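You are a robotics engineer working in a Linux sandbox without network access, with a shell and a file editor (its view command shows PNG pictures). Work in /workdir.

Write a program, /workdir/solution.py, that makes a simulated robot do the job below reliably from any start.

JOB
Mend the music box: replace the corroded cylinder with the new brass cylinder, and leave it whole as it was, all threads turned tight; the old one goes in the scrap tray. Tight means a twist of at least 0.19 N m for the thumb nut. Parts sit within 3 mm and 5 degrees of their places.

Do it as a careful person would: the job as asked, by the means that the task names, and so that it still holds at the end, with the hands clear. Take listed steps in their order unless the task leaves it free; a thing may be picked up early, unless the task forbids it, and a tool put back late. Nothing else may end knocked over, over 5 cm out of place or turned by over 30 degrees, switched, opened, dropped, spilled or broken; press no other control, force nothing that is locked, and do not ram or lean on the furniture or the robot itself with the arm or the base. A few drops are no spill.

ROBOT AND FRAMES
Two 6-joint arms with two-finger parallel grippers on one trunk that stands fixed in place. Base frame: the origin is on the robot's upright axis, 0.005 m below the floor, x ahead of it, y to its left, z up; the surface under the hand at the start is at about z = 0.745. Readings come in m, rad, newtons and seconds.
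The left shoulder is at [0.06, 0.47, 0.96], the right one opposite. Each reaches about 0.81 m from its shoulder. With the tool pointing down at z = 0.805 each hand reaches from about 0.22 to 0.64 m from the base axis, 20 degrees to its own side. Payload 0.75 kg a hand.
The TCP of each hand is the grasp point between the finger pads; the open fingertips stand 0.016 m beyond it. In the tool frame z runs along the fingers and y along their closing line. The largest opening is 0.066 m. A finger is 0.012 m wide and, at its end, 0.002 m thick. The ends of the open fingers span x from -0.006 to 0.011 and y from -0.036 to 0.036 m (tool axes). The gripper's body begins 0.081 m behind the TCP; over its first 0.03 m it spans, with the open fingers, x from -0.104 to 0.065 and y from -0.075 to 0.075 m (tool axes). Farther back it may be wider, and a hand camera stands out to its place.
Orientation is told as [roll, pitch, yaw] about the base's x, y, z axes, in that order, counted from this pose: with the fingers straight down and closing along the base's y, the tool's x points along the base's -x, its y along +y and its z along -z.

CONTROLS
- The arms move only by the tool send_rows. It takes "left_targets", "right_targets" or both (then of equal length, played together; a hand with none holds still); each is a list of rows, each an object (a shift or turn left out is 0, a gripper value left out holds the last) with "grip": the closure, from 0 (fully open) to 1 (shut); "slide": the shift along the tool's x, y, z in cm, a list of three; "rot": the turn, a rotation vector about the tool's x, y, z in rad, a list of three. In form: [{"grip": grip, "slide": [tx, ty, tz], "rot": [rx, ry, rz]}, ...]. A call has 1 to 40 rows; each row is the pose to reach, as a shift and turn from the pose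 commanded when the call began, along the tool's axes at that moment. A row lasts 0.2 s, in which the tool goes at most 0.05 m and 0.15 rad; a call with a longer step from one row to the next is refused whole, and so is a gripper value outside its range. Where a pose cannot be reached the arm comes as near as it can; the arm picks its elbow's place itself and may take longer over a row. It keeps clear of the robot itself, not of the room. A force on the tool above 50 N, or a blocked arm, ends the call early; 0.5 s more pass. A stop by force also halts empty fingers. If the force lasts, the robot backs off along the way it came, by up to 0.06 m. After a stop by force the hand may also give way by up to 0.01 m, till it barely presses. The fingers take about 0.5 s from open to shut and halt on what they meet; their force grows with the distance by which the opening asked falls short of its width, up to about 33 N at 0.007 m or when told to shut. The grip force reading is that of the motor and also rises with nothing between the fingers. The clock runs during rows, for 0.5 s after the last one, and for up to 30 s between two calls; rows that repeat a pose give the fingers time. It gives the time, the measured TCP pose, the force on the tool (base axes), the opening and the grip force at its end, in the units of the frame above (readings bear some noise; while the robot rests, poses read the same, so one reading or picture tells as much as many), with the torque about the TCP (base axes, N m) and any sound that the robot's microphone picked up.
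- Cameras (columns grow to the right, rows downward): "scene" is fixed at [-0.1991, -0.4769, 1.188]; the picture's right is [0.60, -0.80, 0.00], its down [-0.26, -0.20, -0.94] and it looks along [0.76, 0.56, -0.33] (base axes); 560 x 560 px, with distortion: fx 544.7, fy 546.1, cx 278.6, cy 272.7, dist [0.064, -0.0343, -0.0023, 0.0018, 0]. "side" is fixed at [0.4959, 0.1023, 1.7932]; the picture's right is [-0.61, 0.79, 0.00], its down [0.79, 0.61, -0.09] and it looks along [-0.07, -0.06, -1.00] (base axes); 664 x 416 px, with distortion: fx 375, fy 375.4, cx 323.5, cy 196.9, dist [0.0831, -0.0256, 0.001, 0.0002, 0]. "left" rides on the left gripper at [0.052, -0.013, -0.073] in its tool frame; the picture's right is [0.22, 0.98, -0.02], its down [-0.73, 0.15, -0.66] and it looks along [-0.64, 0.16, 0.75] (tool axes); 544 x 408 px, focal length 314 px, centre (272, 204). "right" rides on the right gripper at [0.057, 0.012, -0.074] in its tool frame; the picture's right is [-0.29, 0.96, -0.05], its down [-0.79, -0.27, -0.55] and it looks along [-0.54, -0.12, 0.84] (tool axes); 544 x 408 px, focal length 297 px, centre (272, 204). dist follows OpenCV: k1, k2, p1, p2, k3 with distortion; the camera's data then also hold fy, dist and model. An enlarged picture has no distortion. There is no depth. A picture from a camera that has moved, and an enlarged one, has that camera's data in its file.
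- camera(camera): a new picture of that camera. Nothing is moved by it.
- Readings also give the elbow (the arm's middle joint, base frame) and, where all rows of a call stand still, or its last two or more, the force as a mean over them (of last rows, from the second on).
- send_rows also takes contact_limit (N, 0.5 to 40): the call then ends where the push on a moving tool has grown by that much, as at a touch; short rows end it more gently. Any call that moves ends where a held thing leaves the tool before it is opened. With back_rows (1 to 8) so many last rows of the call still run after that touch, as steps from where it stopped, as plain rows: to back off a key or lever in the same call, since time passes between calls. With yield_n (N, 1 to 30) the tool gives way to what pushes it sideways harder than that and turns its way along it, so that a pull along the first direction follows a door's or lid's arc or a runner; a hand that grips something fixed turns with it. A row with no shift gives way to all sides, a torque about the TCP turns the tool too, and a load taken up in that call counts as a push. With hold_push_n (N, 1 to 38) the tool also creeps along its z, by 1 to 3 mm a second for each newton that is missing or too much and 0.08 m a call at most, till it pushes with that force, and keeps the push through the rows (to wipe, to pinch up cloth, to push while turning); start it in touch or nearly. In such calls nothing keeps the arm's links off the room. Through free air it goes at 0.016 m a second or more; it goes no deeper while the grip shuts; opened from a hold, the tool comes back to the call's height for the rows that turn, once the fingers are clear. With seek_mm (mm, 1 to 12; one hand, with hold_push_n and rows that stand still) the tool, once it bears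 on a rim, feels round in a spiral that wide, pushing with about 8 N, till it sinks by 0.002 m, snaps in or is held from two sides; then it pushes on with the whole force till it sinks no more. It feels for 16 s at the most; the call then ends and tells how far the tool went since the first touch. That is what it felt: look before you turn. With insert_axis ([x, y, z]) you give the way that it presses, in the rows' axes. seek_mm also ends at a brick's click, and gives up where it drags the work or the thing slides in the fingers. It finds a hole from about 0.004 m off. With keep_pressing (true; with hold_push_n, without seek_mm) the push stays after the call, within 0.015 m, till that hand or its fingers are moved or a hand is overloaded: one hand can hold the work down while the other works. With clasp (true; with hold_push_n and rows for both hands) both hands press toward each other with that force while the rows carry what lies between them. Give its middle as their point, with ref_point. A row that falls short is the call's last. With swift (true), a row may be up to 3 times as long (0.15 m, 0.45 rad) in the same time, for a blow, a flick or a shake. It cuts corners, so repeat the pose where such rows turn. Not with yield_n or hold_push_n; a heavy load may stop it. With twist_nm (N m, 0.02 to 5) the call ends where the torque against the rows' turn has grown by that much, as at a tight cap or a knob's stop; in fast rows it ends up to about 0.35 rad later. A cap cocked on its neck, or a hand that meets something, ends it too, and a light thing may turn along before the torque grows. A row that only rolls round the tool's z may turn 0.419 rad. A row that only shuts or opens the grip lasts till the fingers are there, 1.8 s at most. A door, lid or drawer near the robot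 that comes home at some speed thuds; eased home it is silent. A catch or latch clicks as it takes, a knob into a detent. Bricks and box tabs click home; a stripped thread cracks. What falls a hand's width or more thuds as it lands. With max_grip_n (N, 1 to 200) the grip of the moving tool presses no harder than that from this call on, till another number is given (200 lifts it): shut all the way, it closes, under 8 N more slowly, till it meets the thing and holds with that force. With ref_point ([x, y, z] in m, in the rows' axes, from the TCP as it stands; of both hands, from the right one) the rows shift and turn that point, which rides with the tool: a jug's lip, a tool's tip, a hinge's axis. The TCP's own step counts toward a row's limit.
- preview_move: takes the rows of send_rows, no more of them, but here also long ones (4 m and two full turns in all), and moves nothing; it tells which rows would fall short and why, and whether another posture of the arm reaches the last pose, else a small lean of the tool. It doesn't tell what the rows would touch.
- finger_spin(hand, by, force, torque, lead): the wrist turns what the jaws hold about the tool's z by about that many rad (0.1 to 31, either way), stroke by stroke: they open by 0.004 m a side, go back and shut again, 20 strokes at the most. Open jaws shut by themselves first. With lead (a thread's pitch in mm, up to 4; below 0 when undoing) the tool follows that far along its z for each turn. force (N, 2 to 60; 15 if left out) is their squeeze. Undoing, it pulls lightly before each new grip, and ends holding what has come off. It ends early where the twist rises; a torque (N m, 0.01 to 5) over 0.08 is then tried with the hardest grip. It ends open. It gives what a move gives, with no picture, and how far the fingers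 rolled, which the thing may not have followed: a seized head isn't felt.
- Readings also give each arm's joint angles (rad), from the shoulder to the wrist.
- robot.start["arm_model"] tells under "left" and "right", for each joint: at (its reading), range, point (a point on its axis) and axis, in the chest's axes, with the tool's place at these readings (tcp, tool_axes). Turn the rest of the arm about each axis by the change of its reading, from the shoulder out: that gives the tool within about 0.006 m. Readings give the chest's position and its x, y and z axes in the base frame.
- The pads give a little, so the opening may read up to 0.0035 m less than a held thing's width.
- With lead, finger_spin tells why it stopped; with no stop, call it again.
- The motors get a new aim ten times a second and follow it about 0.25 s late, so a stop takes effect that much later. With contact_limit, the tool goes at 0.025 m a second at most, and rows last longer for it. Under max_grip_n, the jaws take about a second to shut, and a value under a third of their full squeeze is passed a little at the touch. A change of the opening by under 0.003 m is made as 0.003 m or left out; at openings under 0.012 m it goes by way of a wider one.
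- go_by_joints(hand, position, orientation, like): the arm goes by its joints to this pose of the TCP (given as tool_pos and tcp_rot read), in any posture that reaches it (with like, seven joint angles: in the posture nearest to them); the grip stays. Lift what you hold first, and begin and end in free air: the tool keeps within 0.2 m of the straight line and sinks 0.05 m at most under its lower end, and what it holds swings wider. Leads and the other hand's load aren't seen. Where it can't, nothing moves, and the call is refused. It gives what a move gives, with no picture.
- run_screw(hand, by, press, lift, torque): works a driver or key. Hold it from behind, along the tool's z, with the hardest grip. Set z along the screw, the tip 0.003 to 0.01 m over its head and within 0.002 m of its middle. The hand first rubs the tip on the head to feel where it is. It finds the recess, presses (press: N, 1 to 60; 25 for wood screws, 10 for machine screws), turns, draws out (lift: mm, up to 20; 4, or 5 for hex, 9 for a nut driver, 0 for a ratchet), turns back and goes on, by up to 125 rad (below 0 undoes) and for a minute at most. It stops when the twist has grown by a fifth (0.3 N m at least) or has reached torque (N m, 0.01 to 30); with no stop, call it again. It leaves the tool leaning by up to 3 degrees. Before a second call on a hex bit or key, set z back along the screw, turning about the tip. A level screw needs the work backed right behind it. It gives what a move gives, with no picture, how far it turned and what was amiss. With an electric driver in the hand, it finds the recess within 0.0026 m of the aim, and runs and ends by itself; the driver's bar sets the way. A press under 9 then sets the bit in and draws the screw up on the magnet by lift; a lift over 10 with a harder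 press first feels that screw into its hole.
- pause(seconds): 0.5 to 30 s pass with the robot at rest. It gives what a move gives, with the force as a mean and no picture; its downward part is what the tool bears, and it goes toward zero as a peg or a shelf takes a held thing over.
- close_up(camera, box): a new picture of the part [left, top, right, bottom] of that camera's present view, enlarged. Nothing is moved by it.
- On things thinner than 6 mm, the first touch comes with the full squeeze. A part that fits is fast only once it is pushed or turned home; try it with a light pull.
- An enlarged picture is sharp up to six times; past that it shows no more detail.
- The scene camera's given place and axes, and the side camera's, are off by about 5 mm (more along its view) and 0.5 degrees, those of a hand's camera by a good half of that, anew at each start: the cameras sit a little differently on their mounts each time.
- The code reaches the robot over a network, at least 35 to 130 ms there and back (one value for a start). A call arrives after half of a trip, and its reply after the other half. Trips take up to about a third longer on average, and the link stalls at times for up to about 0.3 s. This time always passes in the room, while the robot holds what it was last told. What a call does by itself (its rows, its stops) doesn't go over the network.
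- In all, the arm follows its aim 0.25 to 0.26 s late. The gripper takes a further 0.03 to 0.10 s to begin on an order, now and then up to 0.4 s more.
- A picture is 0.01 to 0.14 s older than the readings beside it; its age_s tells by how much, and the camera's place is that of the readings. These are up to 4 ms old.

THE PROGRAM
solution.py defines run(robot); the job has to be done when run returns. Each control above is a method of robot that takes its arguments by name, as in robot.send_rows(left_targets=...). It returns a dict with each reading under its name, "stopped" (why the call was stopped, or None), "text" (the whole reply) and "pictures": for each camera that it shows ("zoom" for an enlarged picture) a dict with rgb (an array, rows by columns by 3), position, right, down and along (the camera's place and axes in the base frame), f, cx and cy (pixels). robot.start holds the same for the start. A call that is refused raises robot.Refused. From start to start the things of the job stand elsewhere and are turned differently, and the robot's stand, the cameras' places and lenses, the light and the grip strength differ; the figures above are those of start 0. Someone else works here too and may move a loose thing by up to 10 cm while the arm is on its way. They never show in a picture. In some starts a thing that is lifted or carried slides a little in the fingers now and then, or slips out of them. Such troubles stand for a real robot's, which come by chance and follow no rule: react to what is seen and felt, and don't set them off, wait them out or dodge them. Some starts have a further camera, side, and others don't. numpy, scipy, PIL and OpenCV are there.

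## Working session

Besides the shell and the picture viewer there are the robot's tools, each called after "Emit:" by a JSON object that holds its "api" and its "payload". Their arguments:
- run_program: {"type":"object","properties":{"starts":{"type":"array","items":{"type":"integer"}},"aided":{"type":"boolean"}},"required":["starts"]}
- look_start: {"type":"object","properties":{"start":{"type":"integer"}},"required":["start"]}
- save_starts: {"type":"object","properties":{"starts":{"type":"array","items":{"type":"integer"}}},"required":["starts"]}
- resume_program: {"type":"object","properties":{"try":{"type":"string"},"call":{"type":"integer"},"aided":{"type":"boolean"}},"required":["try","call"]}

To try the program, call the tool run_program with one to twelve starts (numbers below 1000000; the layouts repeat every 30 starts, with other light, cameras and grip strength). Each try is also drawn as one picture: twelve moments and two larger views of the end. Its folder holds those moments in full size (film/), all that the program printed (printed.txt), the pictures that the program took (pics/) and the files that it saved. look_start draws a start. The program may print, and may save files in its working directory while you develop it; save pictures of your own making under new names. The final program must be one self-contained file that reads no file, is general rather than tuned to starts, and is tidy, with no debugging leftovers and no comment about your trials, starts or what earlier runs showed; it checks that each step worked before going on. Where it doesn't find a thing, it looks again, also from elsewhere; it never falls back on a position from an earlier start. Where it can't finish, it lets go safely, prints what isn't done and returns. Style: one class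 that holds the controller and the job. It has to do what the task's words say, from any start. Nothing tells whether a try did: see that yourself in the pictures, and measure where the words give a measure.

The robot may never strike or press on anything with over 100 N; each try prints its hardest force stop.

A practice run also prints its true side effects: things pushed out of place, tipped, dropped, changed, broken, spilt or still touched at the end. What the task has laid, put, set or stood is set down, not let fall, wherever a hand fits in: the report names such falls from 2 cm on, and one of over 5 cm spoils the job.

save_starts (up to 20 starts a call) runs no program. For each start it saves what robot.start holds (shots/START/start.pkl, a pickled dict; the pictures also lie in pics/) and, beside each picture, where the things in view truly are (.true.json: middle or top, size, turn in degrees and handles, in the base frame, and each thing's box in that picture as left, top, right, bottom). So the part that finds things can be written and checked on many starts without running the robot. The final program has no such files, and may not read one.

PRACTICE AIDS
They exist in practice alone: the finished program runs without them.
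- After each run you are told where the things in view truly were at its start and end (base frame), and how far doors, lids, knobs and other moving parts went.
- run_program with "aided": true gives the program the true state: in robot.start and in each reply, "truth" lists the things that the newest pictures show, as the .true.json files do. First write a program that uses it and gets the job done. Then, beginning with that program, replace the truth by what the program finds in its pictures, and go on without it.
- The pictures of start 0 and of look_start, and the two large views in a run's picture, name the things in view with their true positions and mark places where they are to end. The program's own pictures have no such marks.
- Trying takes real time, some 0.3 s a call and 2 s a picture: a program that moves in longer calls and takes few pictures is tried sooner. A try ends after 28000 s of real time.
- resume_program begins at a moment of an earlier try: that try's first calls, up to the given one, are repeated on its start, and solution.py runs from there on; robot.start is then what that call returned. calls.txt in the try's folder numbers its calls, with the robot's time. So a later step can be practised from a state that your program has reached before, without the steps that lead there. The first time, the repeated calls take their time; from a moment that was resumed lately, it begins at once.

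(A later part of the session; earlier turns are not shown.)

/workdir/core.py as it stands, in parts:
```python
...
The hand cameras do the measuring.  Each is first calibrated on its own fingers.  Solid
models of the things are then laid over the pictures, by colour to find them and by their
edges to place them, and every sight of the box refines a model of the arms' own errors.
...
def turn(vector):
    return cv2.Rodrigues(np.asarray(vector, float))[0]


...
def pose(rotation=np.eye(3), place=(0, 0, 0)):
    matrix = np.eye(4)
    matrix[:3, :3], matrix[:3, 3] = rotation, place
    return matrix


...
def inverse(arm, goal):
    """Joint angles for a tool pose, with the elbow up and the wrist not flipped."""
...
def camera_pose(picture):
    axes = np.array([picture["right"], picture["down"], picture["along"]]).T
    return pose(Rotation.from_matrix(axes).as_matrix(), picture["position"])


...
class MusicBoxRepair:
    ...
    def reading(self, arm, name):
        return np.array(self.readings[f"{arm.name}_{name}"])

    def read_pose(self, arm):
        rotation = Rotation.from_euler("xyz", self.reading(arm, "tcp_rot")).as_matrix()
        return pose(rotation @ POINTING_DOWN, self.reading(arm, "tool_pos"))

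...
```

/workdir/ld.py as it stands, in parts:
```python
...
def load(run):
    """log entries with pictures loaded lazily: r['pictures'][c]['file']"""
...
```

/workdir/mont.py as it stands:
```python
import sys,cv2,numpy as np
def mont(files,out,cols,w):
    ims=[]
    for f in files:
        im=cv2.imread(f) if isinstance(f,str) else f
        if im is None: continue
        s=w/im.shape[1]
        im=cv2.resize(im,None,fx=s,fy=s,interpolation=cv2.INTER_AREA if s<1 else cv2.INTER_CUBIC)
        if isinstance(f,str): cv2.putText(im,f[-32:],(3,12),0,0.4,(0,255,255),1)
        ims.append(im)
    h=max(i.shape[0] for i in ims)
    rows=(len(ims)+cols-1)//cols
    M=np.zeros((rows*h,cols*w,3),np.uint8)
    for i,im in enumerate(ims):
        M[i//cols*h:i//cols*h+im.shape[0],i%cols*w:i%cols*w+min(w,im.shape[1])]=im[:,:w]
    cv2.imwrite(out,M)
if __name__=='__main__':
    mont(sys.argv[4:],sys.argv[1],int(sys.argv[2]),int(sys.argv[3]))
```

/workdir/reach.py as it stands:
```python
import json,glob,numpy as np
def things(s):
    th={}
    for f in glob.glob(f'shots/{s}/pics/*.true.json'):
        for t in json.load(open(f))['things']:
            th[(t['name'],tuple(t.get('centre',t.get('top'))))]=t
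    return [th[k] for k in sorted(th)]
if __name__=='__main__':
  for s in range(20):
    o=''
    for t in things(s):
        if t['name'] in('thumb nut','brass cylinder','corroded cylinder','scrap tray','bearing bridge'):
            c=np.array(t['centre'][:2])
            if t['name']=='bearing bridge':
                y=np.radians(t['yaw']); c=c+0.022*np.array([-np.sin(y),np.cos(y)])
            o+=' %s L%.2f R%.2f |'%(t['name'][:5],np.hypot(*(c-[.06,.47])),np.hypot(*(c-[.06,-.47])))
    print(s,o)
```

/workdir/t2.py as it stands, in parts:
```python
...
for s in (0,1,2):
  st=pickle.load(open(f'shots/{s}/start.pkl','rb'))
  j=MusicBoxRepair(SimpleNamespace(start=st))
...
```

```bash
cd /workdir; export OMP_NUM_THREADS=1 OPENBLAS_NUM_THREADS=1
cat > t3.py <<'E'
from core import *
import pickle,sys
np.set_printoptions(precision=2,suppress=True,linewidth=200,sign=' ',floatmode='fixed')
def calls(run,name='right'):
    L=pickle.load(open(f'runs/{run}/log.pkl','rb'))
    j=MusicBoxRepair(SimpleNamespace(start=L[0][2]));a=getattr(j,name)
    q=inverse(a,j.read_pose(a));c=q.copy();out=[]
    for n,kw,r,t in L[1:]:
        if name+'_tool_pos' not in r: continue
        j.readings=r
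        rows=kw.get(name+'_targets')
        if rows:
            w=rows[-1];a.command=a.command@pose(turn(w.get('rot',[0,0,0])),np.array(w.get('slide',[0,0,0]))/100)
            if r['stopped'] or 'out of reach' in r['text']:a.command=j.read_pose(a)
        elif n!='send_rows' and n!='pause': break
        q2=inverse(a,j.read_pose(a));c2=inverse(a,a.command)
        out.append((len(rows or []),c2-c,q2-q,c2-q2,q2,j.reading(a,'contact_force')));q,c=q2,c2
    return out
if __name__=='__main__':
  for n,dc,dq,lag,q,f in calls(sys.argv[1],*sys.argv[2:]):
    print('%2d'%n,'dq',' '.join('%6.2f'%x for x in np.degrees(dq)),' lag',' '.join('%5.2f'%x for x in np.degrees(lag)),' q',q[1:3])
E
python3 t3.py 005_start1;  python3 t3.py 005_start3
```

```text
 0 dq   0.02   0.01  -0.01   0.00   0.00   0.02  lag -0.02 -0.01  0.01 -0.00 -0.00 -0.02  q [-0.04  1.78]
 0 dq   0.00   0.00   0.00   0.00   0.00   0.00  lag -0.02 -0.01  0.01 -0.00 -0.00 -0.02  q [-0.04  1.78]
 8 dq  15.56   4.66   4.75  -0.30 -16.00 -23.82  lag -0.03  0.25  0.54  0.43 -0.62 -0.62  q [ 0.05  1.86]
 1 dq   0.02  -0.02   0.18   0.11  -0.27  -0.48  lag -0.05  0.27  0.36  0.32 -0.35 -0.13  q [ 0.05  1.86]
 1 dq   0.01  -0.03   0.10   0.18  -0.07  -0.02  lag -0.05  0.30  0.26  0.14 -0.28 -0.12  q [ 0.05  1.87]
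 1 dq  -0.02   0.01   0.01  -0.05  -0.02  -0.05  lag -0.04  0.29  0.26  0.19 -0.26 -0.07  q [ 0.05  1.87]
 6 dq   3.67   8.74   3.64  -7.08  -9.11  37.88  lag  0.29  0.45  0.30  0.21 -0.16  0.21  q [ 0.20  1.93]
14 dq -10.27   0.42  -0.22  14.51  -2.93 -89.43  lag -0.22  0.17  0.41  0.51 -0.41 -0.60  q [ 0.21  1.93]
 8 dq   4.16  10.62 -13.73 -10.01  10.84  48.32  lag  0.16  0.15 -0.16  0.11  0.01 -0.02  q [ 0.39  1.69]
 3 dq   0.08   1.13  -0.04   0.11  -1.20  -0.09  lag  0.08 -0.05  0.54  0.46 -0.61 -0.22  q [ 0.41  1.69]
 3 dq   0.02   0.63   0.48   0.37  -1.15  -0.06  lag  0.06  0.29  0.65  0.26 -0.51 -0.22  q [ 0.42  1.69]
 3 dq  -0.03   0.31   0.34   0.02  -0.37  -0.32  lag  0.10  0.32  0.50  0.05 -0.16  0.08  q [ 0.43  1.70]
 2 dq   0.03   0.03   0.00  -0.07   0.03   0.06  lag  0.07  0.30  0.49 -0.02 -0.07  0.23  q [ 0.43  1.70]
 2 dq  -0.04   0.31   0.02  -0.25   0.29   0.08  lag  0.10 -0.01  0.46  0.12 -0.28  0.36  q [ 0.43  1.70]
 2 dq   0.02   0.00   0.03   0.03  -0.25   0.24  lag  0.08 -0.01  0.43  0.29 -0.46  0.19  q [ 0.43  1.70]
 2 dq   0.04  -0.03  -0.03   0.02  -0.23   0.03  lag  0.05  0.02  0.46  0.39 -0.48  0.03  q [ 0.43  1.70]
 3 dq  -0.04   0.67   0.67  -0.01  -1.74   0.03  lag  0.10  0.38  0.30  0.28 -0.16 -0.24  q [ 0.44  1.71]
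 3 dq   0.02   1.16   0.41  -0.10  -0.95  -0.23  lag  0.09  0.29  0.35  0.39 -0.50 -0.37  q [ 0.46  1.72]
 2 dq  -0.06   0.05  -0.01   0.15  -0.38  -0.30  lag  0.15  0.23  0.36  0.34 -0.40 -0.24  q [ 0.47  1.72]
 2 dq   0.02   0.04  -0.07  -0.01   0.08  -0.10  lag  0.14  0.20  0.43  0.47 -0.38 -0.17  q [ 0.47  1.72]
 2 dq   0.01  -0.10   0.14   0.09  -0.21   0.09  lag  0.12  0.29  0.28  0.48 -0.05 -0.16  q [ 0.46  1.72]
 2 dq   0.00   0.00   0.00   0.00   0.00   0.00  lag  0.12  0.29  0.28  0.46  0.07 -0.12  q [ 0.46  1.72]
 2 dq  -0.03   0.07  -0.14   0.12   0.42   0.01  lag  0.16  0.22  0.43  0.32 -0.22 -0.08  q [ 0.47  1.72]
 2 dq   0.06   0.08  -0.07  -0.32  -0.14   0.30  lag  0.10  0.14  0.50  0.44 -0.39 -0.40  q [ 0.47  1.72]
 2 dq  -0.03   0.03  -0.03   0.18  -0.00  -0.47  lag  0.13  0.11  0.53  0.22 -0.51 -0.09  q [ 0.47  1.72]
 2 dq  -0.04  -0.04   0.04  -0.18  -0.30   0.12  lag  0.17  0.15  0.49  0.27 -0.28 -0.01  q [ 0.47  1.72]
 2 dq  -0.01   0.00   0.02   0.15  -0.00   0.14  lag  0.18  0.15  0.47  0.28 -0.11 -0.16  q [ 0.47  1.72]
 2 dq  -0.04   0.04  -0.07   0.19   0.16  -0.15  lag  0.22  0.11  0.55  0.12 -0.12 -0.19  q [ 0.47  1.72]
 2 dq   0.00  -0.03   0.06  -0.14  -0.04  -0.03  lag  0.22  0.13  0.50  0.21  0.02 -0.28  q [ 0.47  1.72]
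 1 dq   0.03   0.02  -0.04   0.06   0.19  -0.01  lag  0.19  0.11  0.53  0.16 -0.17 -0.28  q [ 0.47  1.72]
 1 dq   0.02  -0.06   0.15  -0.14  -0.10  -0.02  lag  0.18  0.17  0.38  0.30 -0.07 -0.26  q [ 0.47  1.72]
 0 dq   0.00   0.00   0.00   0.00   0.00   0.00  lag  0.00  0.00  0.00  0.00  0.00  0.00  q [ 0.29  1.32]
10 dq  -2.54   6.70   0.09   0.19 -14.16 -51.73  lag -0.17  0.74  0.00 -0.10 -0.05 -0.12  q [ 0.41  1.32]
 1 dq   0.03   0.18   0.01  -0.24   0.04   0.09  lag -0.20  0.56 -0.01  0.14 -0.09 -0.22  q [ 0.41  1.32]
 1 dq  -0.06   0.00  -0.01   0.24   0.00  -0.13  lag -0.14  0.56 -0.00 -0.11 -0.10 -0.09  q [ 0.41  1.32]
 1 dq   0.02  -0.01   0.01   0.06  -0.01   0.00  lag -0.16  0.57 -0.02 -0.17 -0.09 -0.09  q [ 0.41  1.33]
 6 dq   2.67   8.17   1.66  -5.07  -6.75  36.86  lag -0.04  0.31  0.62 -0.10 -0.66 -0.07  q [ 0.55  1.35]
14 dq  -8.36  -0.38   2.60  11.86  -4.59 -83.72  lag -0.19 -1.20  0.35  0.19 -0.24 -0.44  q [ 0.54  1.40]
 8 dq   3.12  13.43 -22.37  -8.46  15.75  45.32  lag  0.37  0.26  0.12 -0.23 -0.26  0.46  q [ 0.78  1.01]
 3 dq   0.23   0.41   0.48   0.48  -1.44   0.22  lag  0.13  0.45  0.48  0.07 -0.27  0.13  q [ 0.79  1.02]
 3 dq  -0.01   0.62   1.07  -0.02  -1.12   0.07  lag  0.14  0.48  0.16 -0.25  0.04  0.10  q [ 0.80  1.04]
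 3 dq   0.03   0.26   0.41  -0.35  -0.78   0.25  lag  0.11  0.45 -0.00 -0.21  0.28 -0.21  q [ 0.80  1.04]
 2 dq  -0.02   0.29  -0.12  -0.08   0.45  -0.24  lag  0.14  0.16  0.13 -0.18 -0.19 -0.24  q [ 0.81  1.04]
 2 dq   0.01   0.02  -0.04  -0.11  -0.50  -0.07  lag  0.13  0.14  0.17  0.03 -0.16 -0.23  q [ 0.81  1.04]
 2 dq   0.00   0.00   0.00   0.00   0.00   0.00  lag  0.13  0.14  0.17  0.23 -0.07 -0.22  q [ 0.81  1.04]
 2 dq   0.01   0.13  -0.22   0.17   0.55  -0.05  lag  0.12  0.01  0.39  0.25 -0.53 -0.16  q [ 0.81  1.04]
 2 dq  -0.01  -0.07   0.12   0.48  -0.27  -0.01  lag  0.13  0.08  0.27 -0.22 -0.49 -0.08  q [ 0.81  1.04]
 2 dq   0.01   0.05  -0.11  -0.53  -0.24  -0.03  lag  0.12  0.03  0.38 -0.14 -0.33  0.01  q [ 0.81  1.04]
 3 dq   0.03   0.42   0.47  -0.24  -1.02   0.01  lag  0.09  0.32  0.55 -0.09 -0.33 -0.33  q [ 0.82  1.04]
 3 dq   0.02   0.77   0.40  -0.14  -1.00  -0.02  lag  0.07  0.31  0.71  0.01 -0.21 -0.58  q [ 0.83  1.05]
 3 dq   0.09   0.09   0.07   0.05   0.30  -0.05  lag -0.01  0.36  0.76 -0.00 -0.41 -0.78  q [ 0.83  1.05]
 3 dq  -0.01   0.01  -0.00  -0.07  -0.14  -0.56  lag  0.00  0.41  0.80 -0.18 -0.46 -0.25  q [ 0.83  1.05]
 3 dq  -0.02  -0.02   0.03  -0.06  -0.13   0.00  lag  0.02  0.50  0.77 -0.24 -0.34  0.24  q [ 0.83  1.05]
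 3 dq   0.02  -0.00   0.05  -0.17  -0.04   0.36  lag -0.01  0.57  0.73 -0.08 -0.22  0.33  q [ 0.83  1.05]
 2 dq  -0.03  -0.01   0.01   0.07   0.01   0.29  lag  0.01  0.58  0.71 -0.06 -0.09  0.17  q [ 0.83  1.05]
 2 dq   0.00   0.00   0.00   0.00   0.00   0.00  lag  0.02  0.57  0.72  0.03 -0.00 -0.03  q [ 0.83  1.05]
 2 dq  -0.01  -0.00   0.03   0.00  -0.02   0.16  lag  0.03  0.57  0.70  0.11  0.10 -0.39  q [ 0.83  1.06]
 2 dq   0.01   0.07  -0.17   0.29   0.40  -0.09  lag  0.03  0.49  0.89 -0.08 -0.23 -0.68  q [ 0.83  1.05]
 2 dq   0.01  -0.01   0.05  -0.01  -0.04  -0.22  lag  0.03  0.50  0.86 -0.28 -0.32 -0.72  q [ 0.83  1.05]
 2 dq  -0.15  -0.03   0.11  -0.12  -0.61  -0.38  lag  0.18  0.53  0.76 -0.38  0.16 -0.38  q [ 0.83  1.05]
 2 dq   0.17   0.01  -0.11  -0.01   0.51   0.16  lag  0.00  0.52  0.87 -0.06  0.06 -0.70  q [ 0.83  1.05]
 2 dq   0.01  -0.03   0.06  -0.06  -0.09   0.03  lag -0.01  0.55  0.81 -0.18  0.21 -0.70  q [ 0.83  1.05]
 2 dq  -0.01   0.02  -0.03  -0.00   0.01  -0.01  lag -0.00  0.53  0.84 -0.34  0.27 -0.67  q [ 0.83  1.05]
 2 dq   0.07  -0.00   0.01  -0.00   0.28   0.12  lag -0.07  0.54  0.83 -0.47  0.09 -0.79  q [ 0.83  1.05]
 2 dq   0.03   0.01  -0.04  -0.07   0.14  -0.13  lag -0.10  0.52  0.88 -0.76 -0.23 -0.60  q [ 0.83  1.05]
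 2 dq  -0.04  -0.04   0.10  -0.47  -0.48   0.05  lag -0.06  0.56  0.77 -0.64  0.00 -0.42  q [ 0.83  1.05]
 1 dq   0.14   0.16  -0.05  -0.19   0.04  -0.20  lag -0.20  0.40  0.82 -0.44 -0.04 -0.22  q [ 0.83  1.05]
 1 dq  -0.10   0.26   0.06  -0.39   0.36   0.05  lag -0.10  0.14  0.76 -0.06 -0.40 -0.27  q [ 0.84  1.05]
```

```bash
cd /workdir; cat > lay.py <<'E'
from reach import things
import cv2,numpy as np
from mont import mont
ims=[]
S=300
def px(p): return (int((0.62-p[1])*S),int((0.95-p[0])*S))
for s in range(20):
    im=np.full((int(.95*S),int(1.24*S),3),255,np.uint8)
    for y in(.47,-.47):
        cv2.circle(im,px((.06,y)),int(.595*S),(200,200,200),1);cv2.circle(im,px((.06,y)),4,(0,0,0),-1)
    cv2.line(im,px((.17,.6)),px((.17,-.6)),(0,0,0),1)
    T=things(s)
    for t in T:
        c=np.array(t.get('centre',t.get('top'))[:2]);y=np.radians(t['yaw']);R=np.array([[np.cos(y),-np.sin(y)],[np.sin(y),np.cos(y)]])
        P=[px(c+R@(np.array(t['size'][:2])/2*k)) for k in([1,1],[1,-1],[-1,-1],[-1,1])]
        col={'music box':(0,80,160),'scrap tray':(100,100,100),'music box leaflet':(255,0,0),'thumb nut':(0,0,255)}.get(t['name'],(0,180,0))
        cv2.polylines(im,[np.array(P)],True,col,1)
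    lf=[t for t in T if 'leaflet' in t['name']][0];y=np.radians(lf['yaw']);R=np.array([[np.cos(y),-np.sin(y)],[np.sin(y),np.cos(y)]])
    d={t['name'][:5]+str(i):np.linalg.norm(np.maximum(abs((np.array(t['centre'][:2])-lf['centre'][:2])@R)-np.array(lf['size'][:2])/2,0)).round(2) for i,t in enumerate(T) if t['name'] in('thumb nut','scrap tray','brass cylinder')}
    print(s,lf['size'],lf['tilt'],{k:float(v) for k,v in d.items()},set(t['name'] for t in T)-{'thumb nut','scrap tray','brass cylinder','music box','music box leaflet','cylinder holder','corroded cylinder','bearing bridge'})
    cv2.putText(im,str(s),(5,20),0,.7,(0,0,0),2);ims.append(im)
mont(ims,'v/a.png',5,310)
E
python3 lay.py
```

```text
0 [0.42, 0.193, 0.265] 0 {'brass1': 0.26, 'scrap7': 0.19, 'thumb8': 0.24, 'thumb9': 0.2} {'scrap'}
1 [0.42, 0.193, 0.265] 0 {'brass1': 0.28, 'scrap7': 0.17, 'thumb8': 0.19, 'thumb9': 0.14} {'scrap'}Traceback (most recent call last):
  File "/workdir/lay.py", line 18, in <module>
    lf=[t for t in T if 'leaflet' in t['name']][0];y=np.radians(lf['yaw']);R=np.array([[np.cos(y),-np.sin(y)],[np.sin(y),np.cos(y)]])
       ~~~~~~~~~~~~~~~~~~~~~~~~~~~~~~~~~~~~~~~~^^^
IndexError: list index out of range
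```

View /workdir/v/a.png

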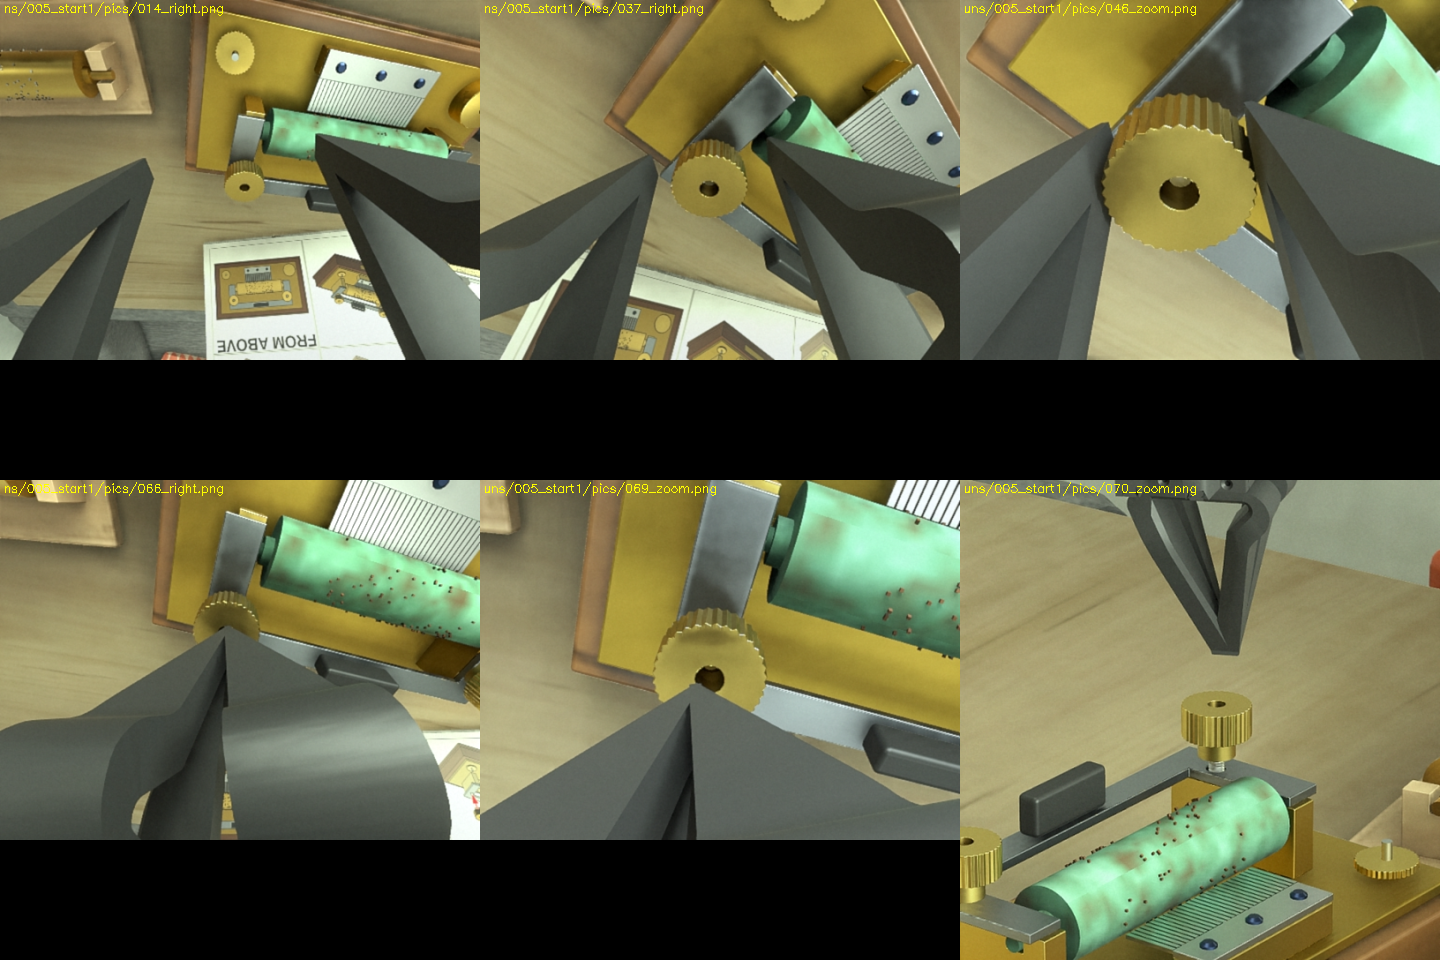

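```bash
cd /workdir; sed -i "s/    lf=\[t for t in T if 'leaflet' in t\['name'\]\]\[0\]/    lf=([t for t in T if 'leaflet' in t['name']]+T)[0]/" lay.py; python3 lay.py && python3 -c "
from reach import things
for s in (0,1,2):
  for t in things(s):
    if t['name'] in('scrap','scrap tray'): print(t)"
```

```text
0 [0.42, 0.193, 0.265] 0 {'brass1': 0.26, 'scrap7': 0.19, 'thumb8': 0.24, 'thumb9': 0.2} {'scrap'}
1 [0.42, 0.193, 0.265] 0 {'brass1': 0.28, 'scrap7': 0.17, 'thumb8': 0.19, 'thumb9': 0.14} {'scrap'}
2 [0.173, 0.062, 0.021] 0 {'brass1': 0.17, 'scrap6': 0.2, 'thumb7': 0.0, 'thumb8': 0.0} {'scrap'}
3 [0.153, 0.055, 0.019] 0 {'brass1': 0.17, 'scrap6': 0.23, 'thumb7': 0.0, 'thumb8': 0.0} {'scrap'}
4 [0.16, 0.057, 0.019] 0 {'brass1': 0.16, 'scrap6': 0.28, 'thumb7': 0.0, 'thumb8': 0.0} {'scrap'}
5 [0.165, 0.059, 0.02] 0 {'brass1': 0.21, 'scrap6': 0.22, 'thumb7': 0.0, 'thumb8': 0.0} {'scrap'}
6 [0.42, 0.193, 0.265] 0 {'brass1': 0.24, 'scrap7': 0.21, 'thumb8': 0.2, 'thumb9': 0.15} {'scrap'}
7 [0.155, 0.056, 0.019] 0 {'brass1': 0.15, 'scrap6': 0.21, 'thumb7': 0.0, 'thumb8': 0.0} {'scrap'}
8 [0.154, 0.055, 0.019] 0 {'brass1': 0.17, 'scrap6': 0.22, 'thumb7': 0.0, 'thumb8': 0.0} {'scrap'}
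9 [0.42, 0.193, 0.265] 0 {'brass1': 0.27, 'scrap7': 0.22, 'thumb8': 0.1, 'thumb9': 0.09} {'scrap'}
10 [0.42, 0.193, 0.265] 0 {'brass1': 0.23, 'scrap7': 0.17, 'thumb8': 0.26, 'thumb9': 0.13} {'scrap'}
11 [0.42, 0.193, 0.265] 0 {'brass1': 0.24, 'scrap7': 0.22, 'thumb8': 0.16, 'thumb9': 0.09} {'scrap'}
12 [0.153, 0.055, 0.019] 0 {'brass1': 0.26, 'scrap6': 0.18, 'thumb7': 0.0, 'thumb8': 0.0} {'scrap'}
13 [0.42, 0.193, 0.265] 0 {'brass1': 0.24, 'scrap7': 0.27, 'thumb8': 0.07, 'thumb9': 0.06} {'scrap'}
14 [0.166, 0.06, 0.02] 0 {'brass1': 0.17, 'scrap6': 0.21, 'thumb7': 0.0, 'thumb8': 0.0} {'scrap'}
15 [0.42, 0.193, 0.265] 0 {'brass1': 0.4, 'scrap7': 0.17, 'thumb8': 0.29, 'thumb9': 0.24} {'scrap'}
16 [0.172, 0.062, 0.021] 0 {'brass1': 0.17, 'scrap6': 0.18, 'thumb7': 0.0, 'thumb8': 0.0} {'scrap'}
17 [0.175, 0.063, 0.021] 0 {'brass1': 0.18, 'scrap6': 0.2, 'thumb7': 0.0, 'thumb8': 0.0} {'scrap'}
18 [0.42, 0.193, 0.265] 0 {'brass1': 0.28, 'scrap7': 0.26, 'thumb8': 0.18, 'thumb9': 0.15} {'scrap'}
19 [0.42, 0.193, 0.265] 0 {'brass1': 0.38, 'scrap7': 0.28, 'thumb8': 0.25, 'thumb9': 0.23} {'scrap'}
{'name': 'scrap', 'top': [0.529, 0.292, 0.749], 'size': [0.203, 0.104], 'yaw': -132.0}
{'name': 'scrap tray', 'centre': [0.529, 0.292, 0.759], 'size': [0.208, 0.11, 0.029], 'yaw': -132.0, 'tilt': 0, 'foot_top_z': [0.745, 0.774], 'box': [278, 76, 426, 249]}
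{'name': 'scrap', 'top': [0.402, 0.121, 0.734], 'size': [0.194, 0.111], 'yaw': -107.0}
{'name': 'scrap tray', 'centre': [0.402, 0.121, 0.744], 'size': [0.199, 0.117, 0.028], 'yaw': -107.0, 'tilt': 0, 'foot_top_z': [0.73, 0.758], 'box': [225, 34, 452, 210]}
{'name': 'scrap', 'top': [0.419, 0.24, 0.752], 'size': [0.207, 0.099], 'yaw': -99.0}
{'name': 'scrap tray', 'centre': [0.419, 0.24, 0.761], 'size': [0.213, 0.105, 0.026], 'yaw': -99.0, 'tilt': 0, 'foot_top_z': [0.748, 0.774], 'box': [231, 56, 412, 181]}
```

View /workdir/v/a.png

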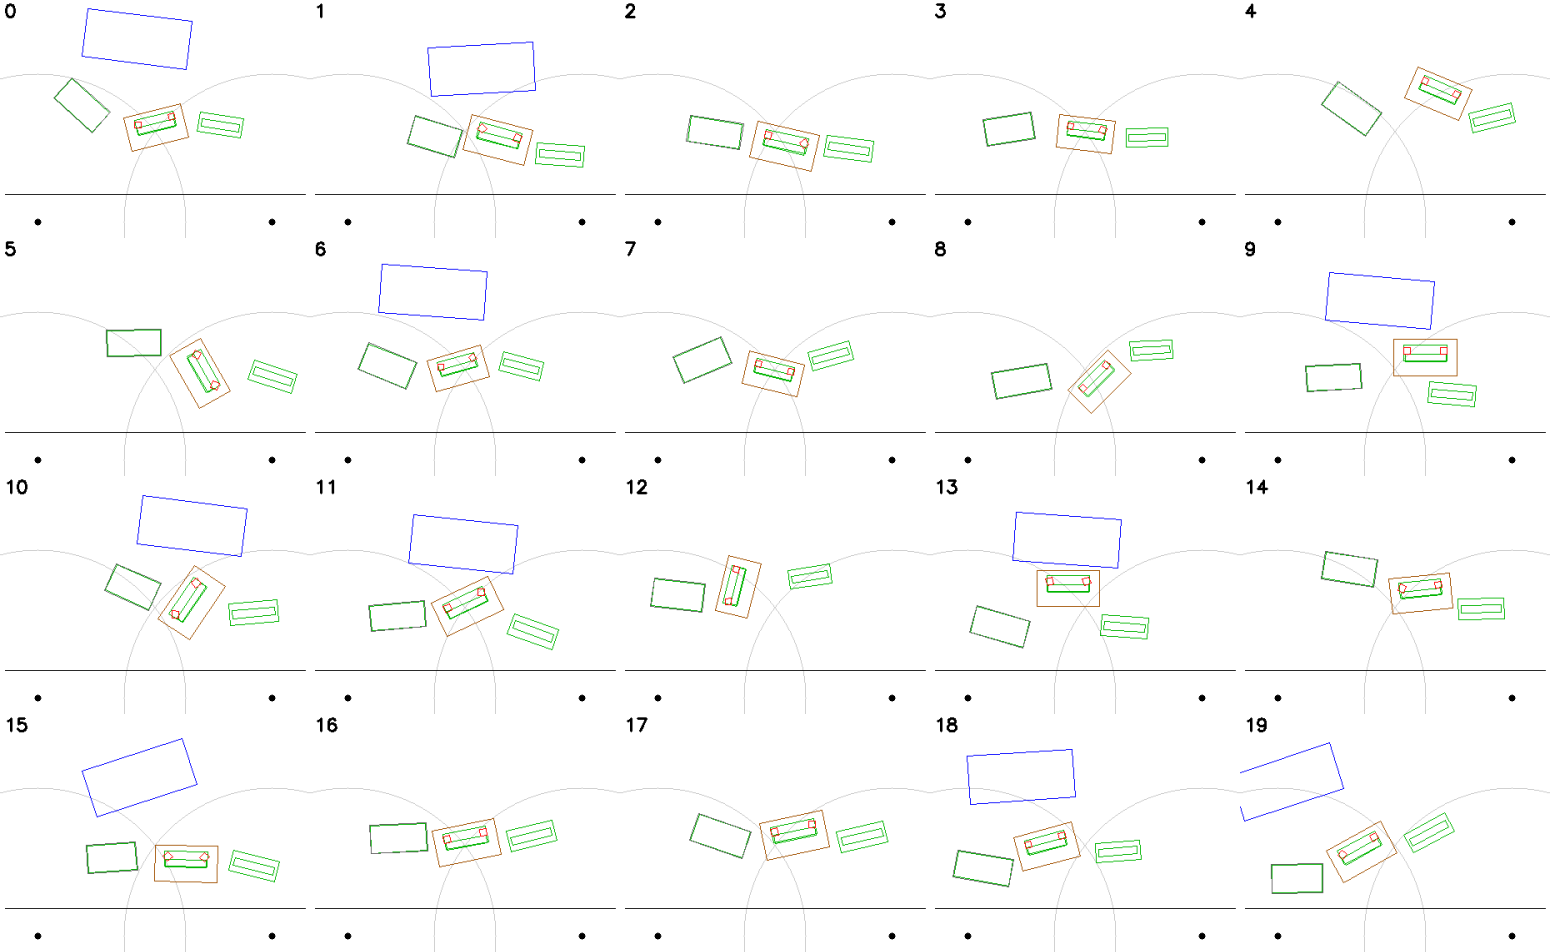

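```bash
cd /workdir; python3 -c "
from reach import things
for s in range(20):
  T={t['name']:t for t in things(s)}
  print(s,[(n[:5],T[n]['yaw'],T[n]['tilt']) for n in('music box','corroded cylinder','cylinder holder','brass cylinder')],T['brass cylinder']['size'],T['corroded cylinder']['size'])"; ls shots/*/pics/*side.png; python3 mont.py v/a.png 3 500 $(ls shots/*/pics/*side.png | head -9)
```

```text
0 [('music', -76.0, 0), ('corro', -76.0, 0), ('cylin', -99.0, 0), ('brass', -99.0, 0)] [0.152, 0.029, 0.029] [0.152, 0.029, 0.029]
1 [('music', -105.0, 0), ('corro', -105.0, 0), ('cylin', -94.0, 0), ('brass', -94.0, 0)] [0.163, 0.031, 0.031] [0.163, 0.031, 0.031]
2 [('music', -103.0, 0), ('corro', -103.0, 0), ('cylin', -98.0, 0), ('brass', -98.0, 0)] [0.164, 0.032, 0.032] [0.164, 0.032, 0.032]
3 [('music', -97.0, 0), ('corro', -97.0, 0), ('cylin', -89.0, 0), ('brass', 91.0, 0)] [0.146, 0.028, 0.028] [0.146, 0.028, 0.028]
4 [('music', -113.0, 0), ('corro', -113.0, 0), ('cylin', -76.0, 0), ('brass', -76.0, 0)] [0.152, 0.029, 0.029] [0.152, 0.029, 0.029]
5 [('music', -150.0, 0), ('corro', -150.0, 0), ('cylin', -108.0, 0), ('brass', -108.0, 0)] [0.157, 0.03, 0.03] [0.157, 0.03, 0.03]
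6 [('music', -74.0, 0), ('corro', -74.0, 0), ('cylin', -105.0, 0), ('brass', -105.0, 0)] [0.145, 0.028, 0.028] [0.145, 0.028, 0.028]
7 [('music', -104.0, 0), ('corro', -104.0, 0), ('cylin', -74.0, 0), ('brass', -74.0, 0)] [0.147, 0.028, 0.028] [0.147, 0.028, 0.028]
8 [('music', -45.0, 0), ('corro', -45.0, 0), ('cylin', -87.0, 0), ('brass', 93.0, 0)] [0.147, 0.028, 0.028] [0.147, 0.028, 0.028]
9 [('music', -90.0, 0), ('corro', -90.0, 0), ('cylin', -95.0, 0), ('brass', -95.0, 0)] [0.163, 0.031, 0.031] [0.163, 0.031, 0.031]
10 [('music', -34.0, 0), ('corro', -34.0, 0), ('cylin', -85.0, 0), ('brass', -85.0, 0)] [0.168, 0.032, 0.032] [0.168, 0.032, 0.032]
11 [('music', -65.0, 0), ('corro', -65.0, 0), ('cylin', -110.0, 0), ('brass', -110.0, 0)] [0.164, 0.032, 0.032] [0.164, 0.032, 0.032]
12 [('music', -14.0, 0), ('corro', -14.0, 0), ('cylin', -81.0, 0), ('brass', -81.0, 0)] [0.146, 0.028, 0.028] [0.146, 0.028, 0.028]
13 [('music', -90.0, 0), ('corro', -90.0, 0), ('cylin', -94.0, 0), ('brass', -94.0, 0)] [0.163, 0.031, 0.031] [0.163, 0.031, 0.031]
14 [('music', -84.0, 0), ('corro', -84.0, 0), ('cylin', -89.0, 0), ('brass', -89.0, 0)] [0.158, 0.03, 0.03] [0.158, 0.03, 0.03]
15 [('music', -91.0, 0), ('corro', -91.0, 0), ('cylin', -104.0, 0), ('brass', -104.0, 0)] [0.163, 0.031, 0.031] [0.163, 0.031, 0.031]
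16 [('music', -79.0, 0), ('corro', -79.0, 0), ('cylin', -76.0, 0), ('brass', -76.0, 0)] [0.163, 0.031, 0.031] [0.163, 0.031, 0.031]
17 [('music', -78.0, 0), ('corro', -78.0, 0), ('cylin', -77.0, 0), ('brass', -77.0, 0)] [0.166, 0.032, 0.032] [0.166, 0.032, 0.032]
18 [('music', -75.0, 0), ('corro', -75.0, 0), ('cylin', -86.0, 0), ('brass', -86.0, 0)] [0.154, 0.03, 0.03] [0.154, 0.03, 0.03]
19 [('music', -61.0, 0), ('corro', -61.0, 0), ('cylin', -62.0, 0), ('brass', -62.0, 0)] [0.161, 0.031, 0.031] [0.161, 0.031, 0.031]
shots/0/pics/000_side.png
shots/1/pics/000_side.png
shots/10/pics/000_side.png
shots/11/pics/000_side.png
shots/12/pics/000_side.png
shots/13/pics/000_side.png
shots/14/pics/000_side.png
shots/15/pics/000_side.png
shots/16/pics/000_side.png
shots/17/pics/000_side.png
shots/18/pics/000_side.png
shots/19/pics/000_side.png
shots/2/pics/000_side.png
shots/3/pics/000_side.png
shots/4/pics/000_side.png
shots/5/pics/000_side.png
shots/6/pics/000_side.png
shots/7/pics/000_side.png
shots/8/pics/000_side.png
shots/9/pics/000_side.png
```

View /workdir/v/a.png

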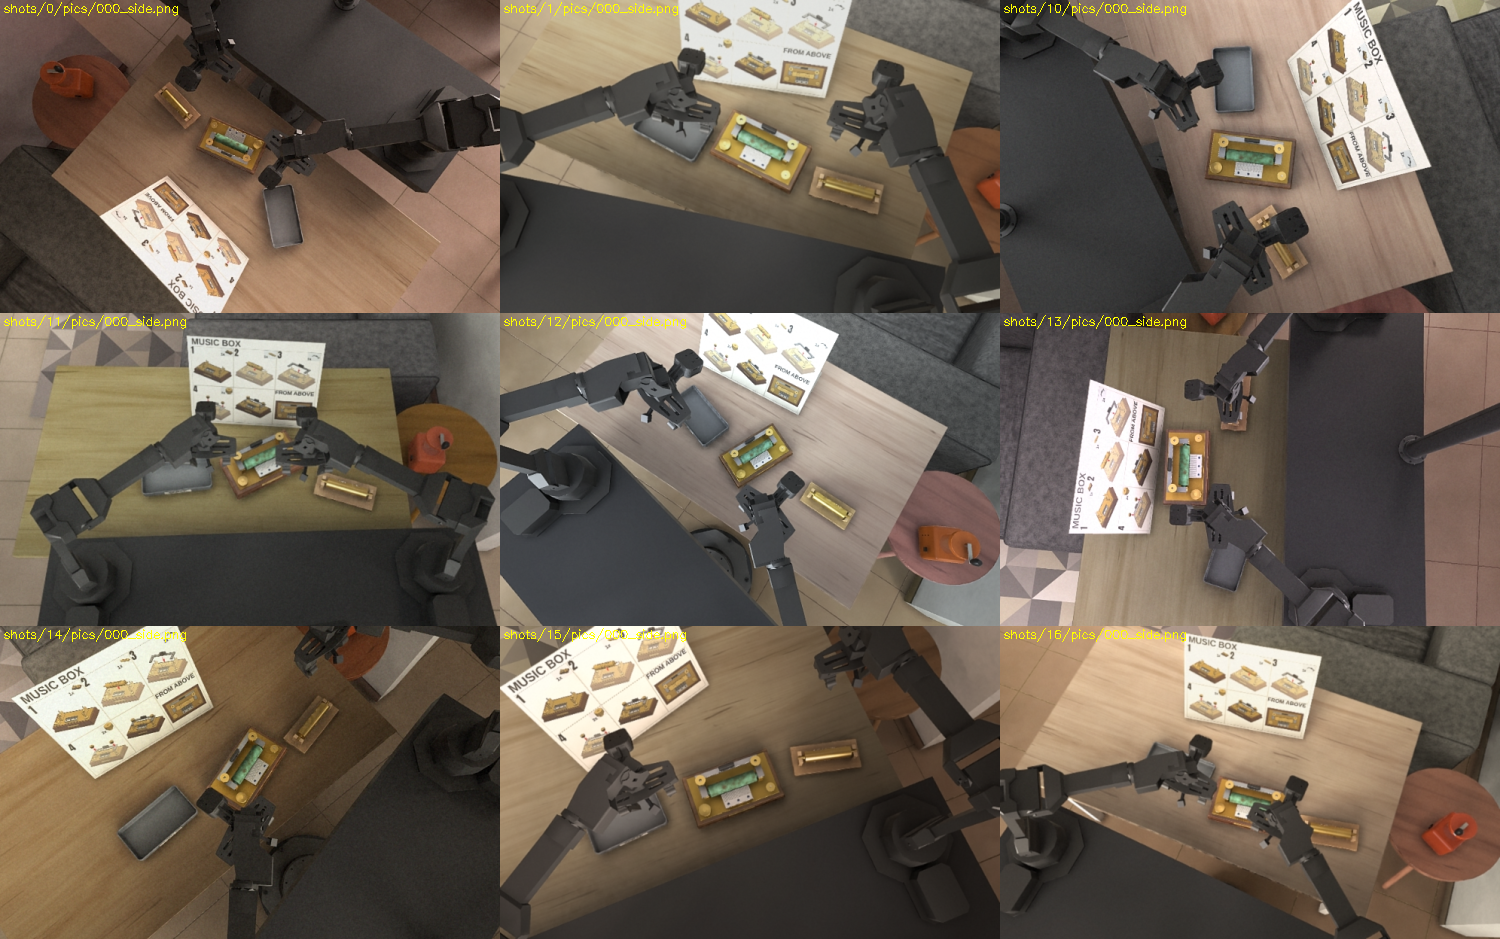

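```bash
cd /workdir; cat > lay2.py <<'E'
from reach import things
import cv2,numpy as np,pickle
from mont import mont
S=300;ims=[]
def px(p): return (int((0.62-p[1])*S),int((0.85-p[0])*S))
for s in range(20):
    st=pickle.load(open(f'shots/{s}/start.pkl','rb'));p=st['pictures']['side']
    z=[t for t in things(s) if t['name']=='music box'][0]['foot_top_z'][0]
    r,c=np.mgrid[:int(.8*S),:int(1.24*S)]
    P=np.stack([.85-r/S,.62-c/S,z+0*r],-1).reshape(-1,3)
    R=np.array([p['right'],p['down'],p['along']]);Q=(P-p['position'])@R.T
    K=np.array([[p['f'],0,p['cx']],[0,p.get('fy',p['f']),p['cy']],[0,0,1]])
    uv=cv2.projectPoints(Q,np.zeros(3),np.zeros(3),K,np.array(p.get('dist',[0]*5),float))[0].reshape(*r.shape,2).astype(np.float32)
    im=cv2.remap(np.ascontiguousarray(np.asarray(p['rgb'])[:,:,::-1]),uv,None,cv2.INTER_LINEAR)
    im=(255*(im/255)**.7).astype(np.uint8)
    for y in(.47,-.47): cv2.circle(im,px((.06,y)),int(.66*S),(255,255,0),1)
    for x in(.17,.3):cv2.line(im,px((x,.6)),px((x,-.6)),(0,0,255),1)
    cv2.putText(im,str(s),(5,20),0,.7,(0,255,255),2);ims.append(im)
mont(ims,'v/a.png',4,372)
E
python3 lay2.py
```

```text
(no output)
```

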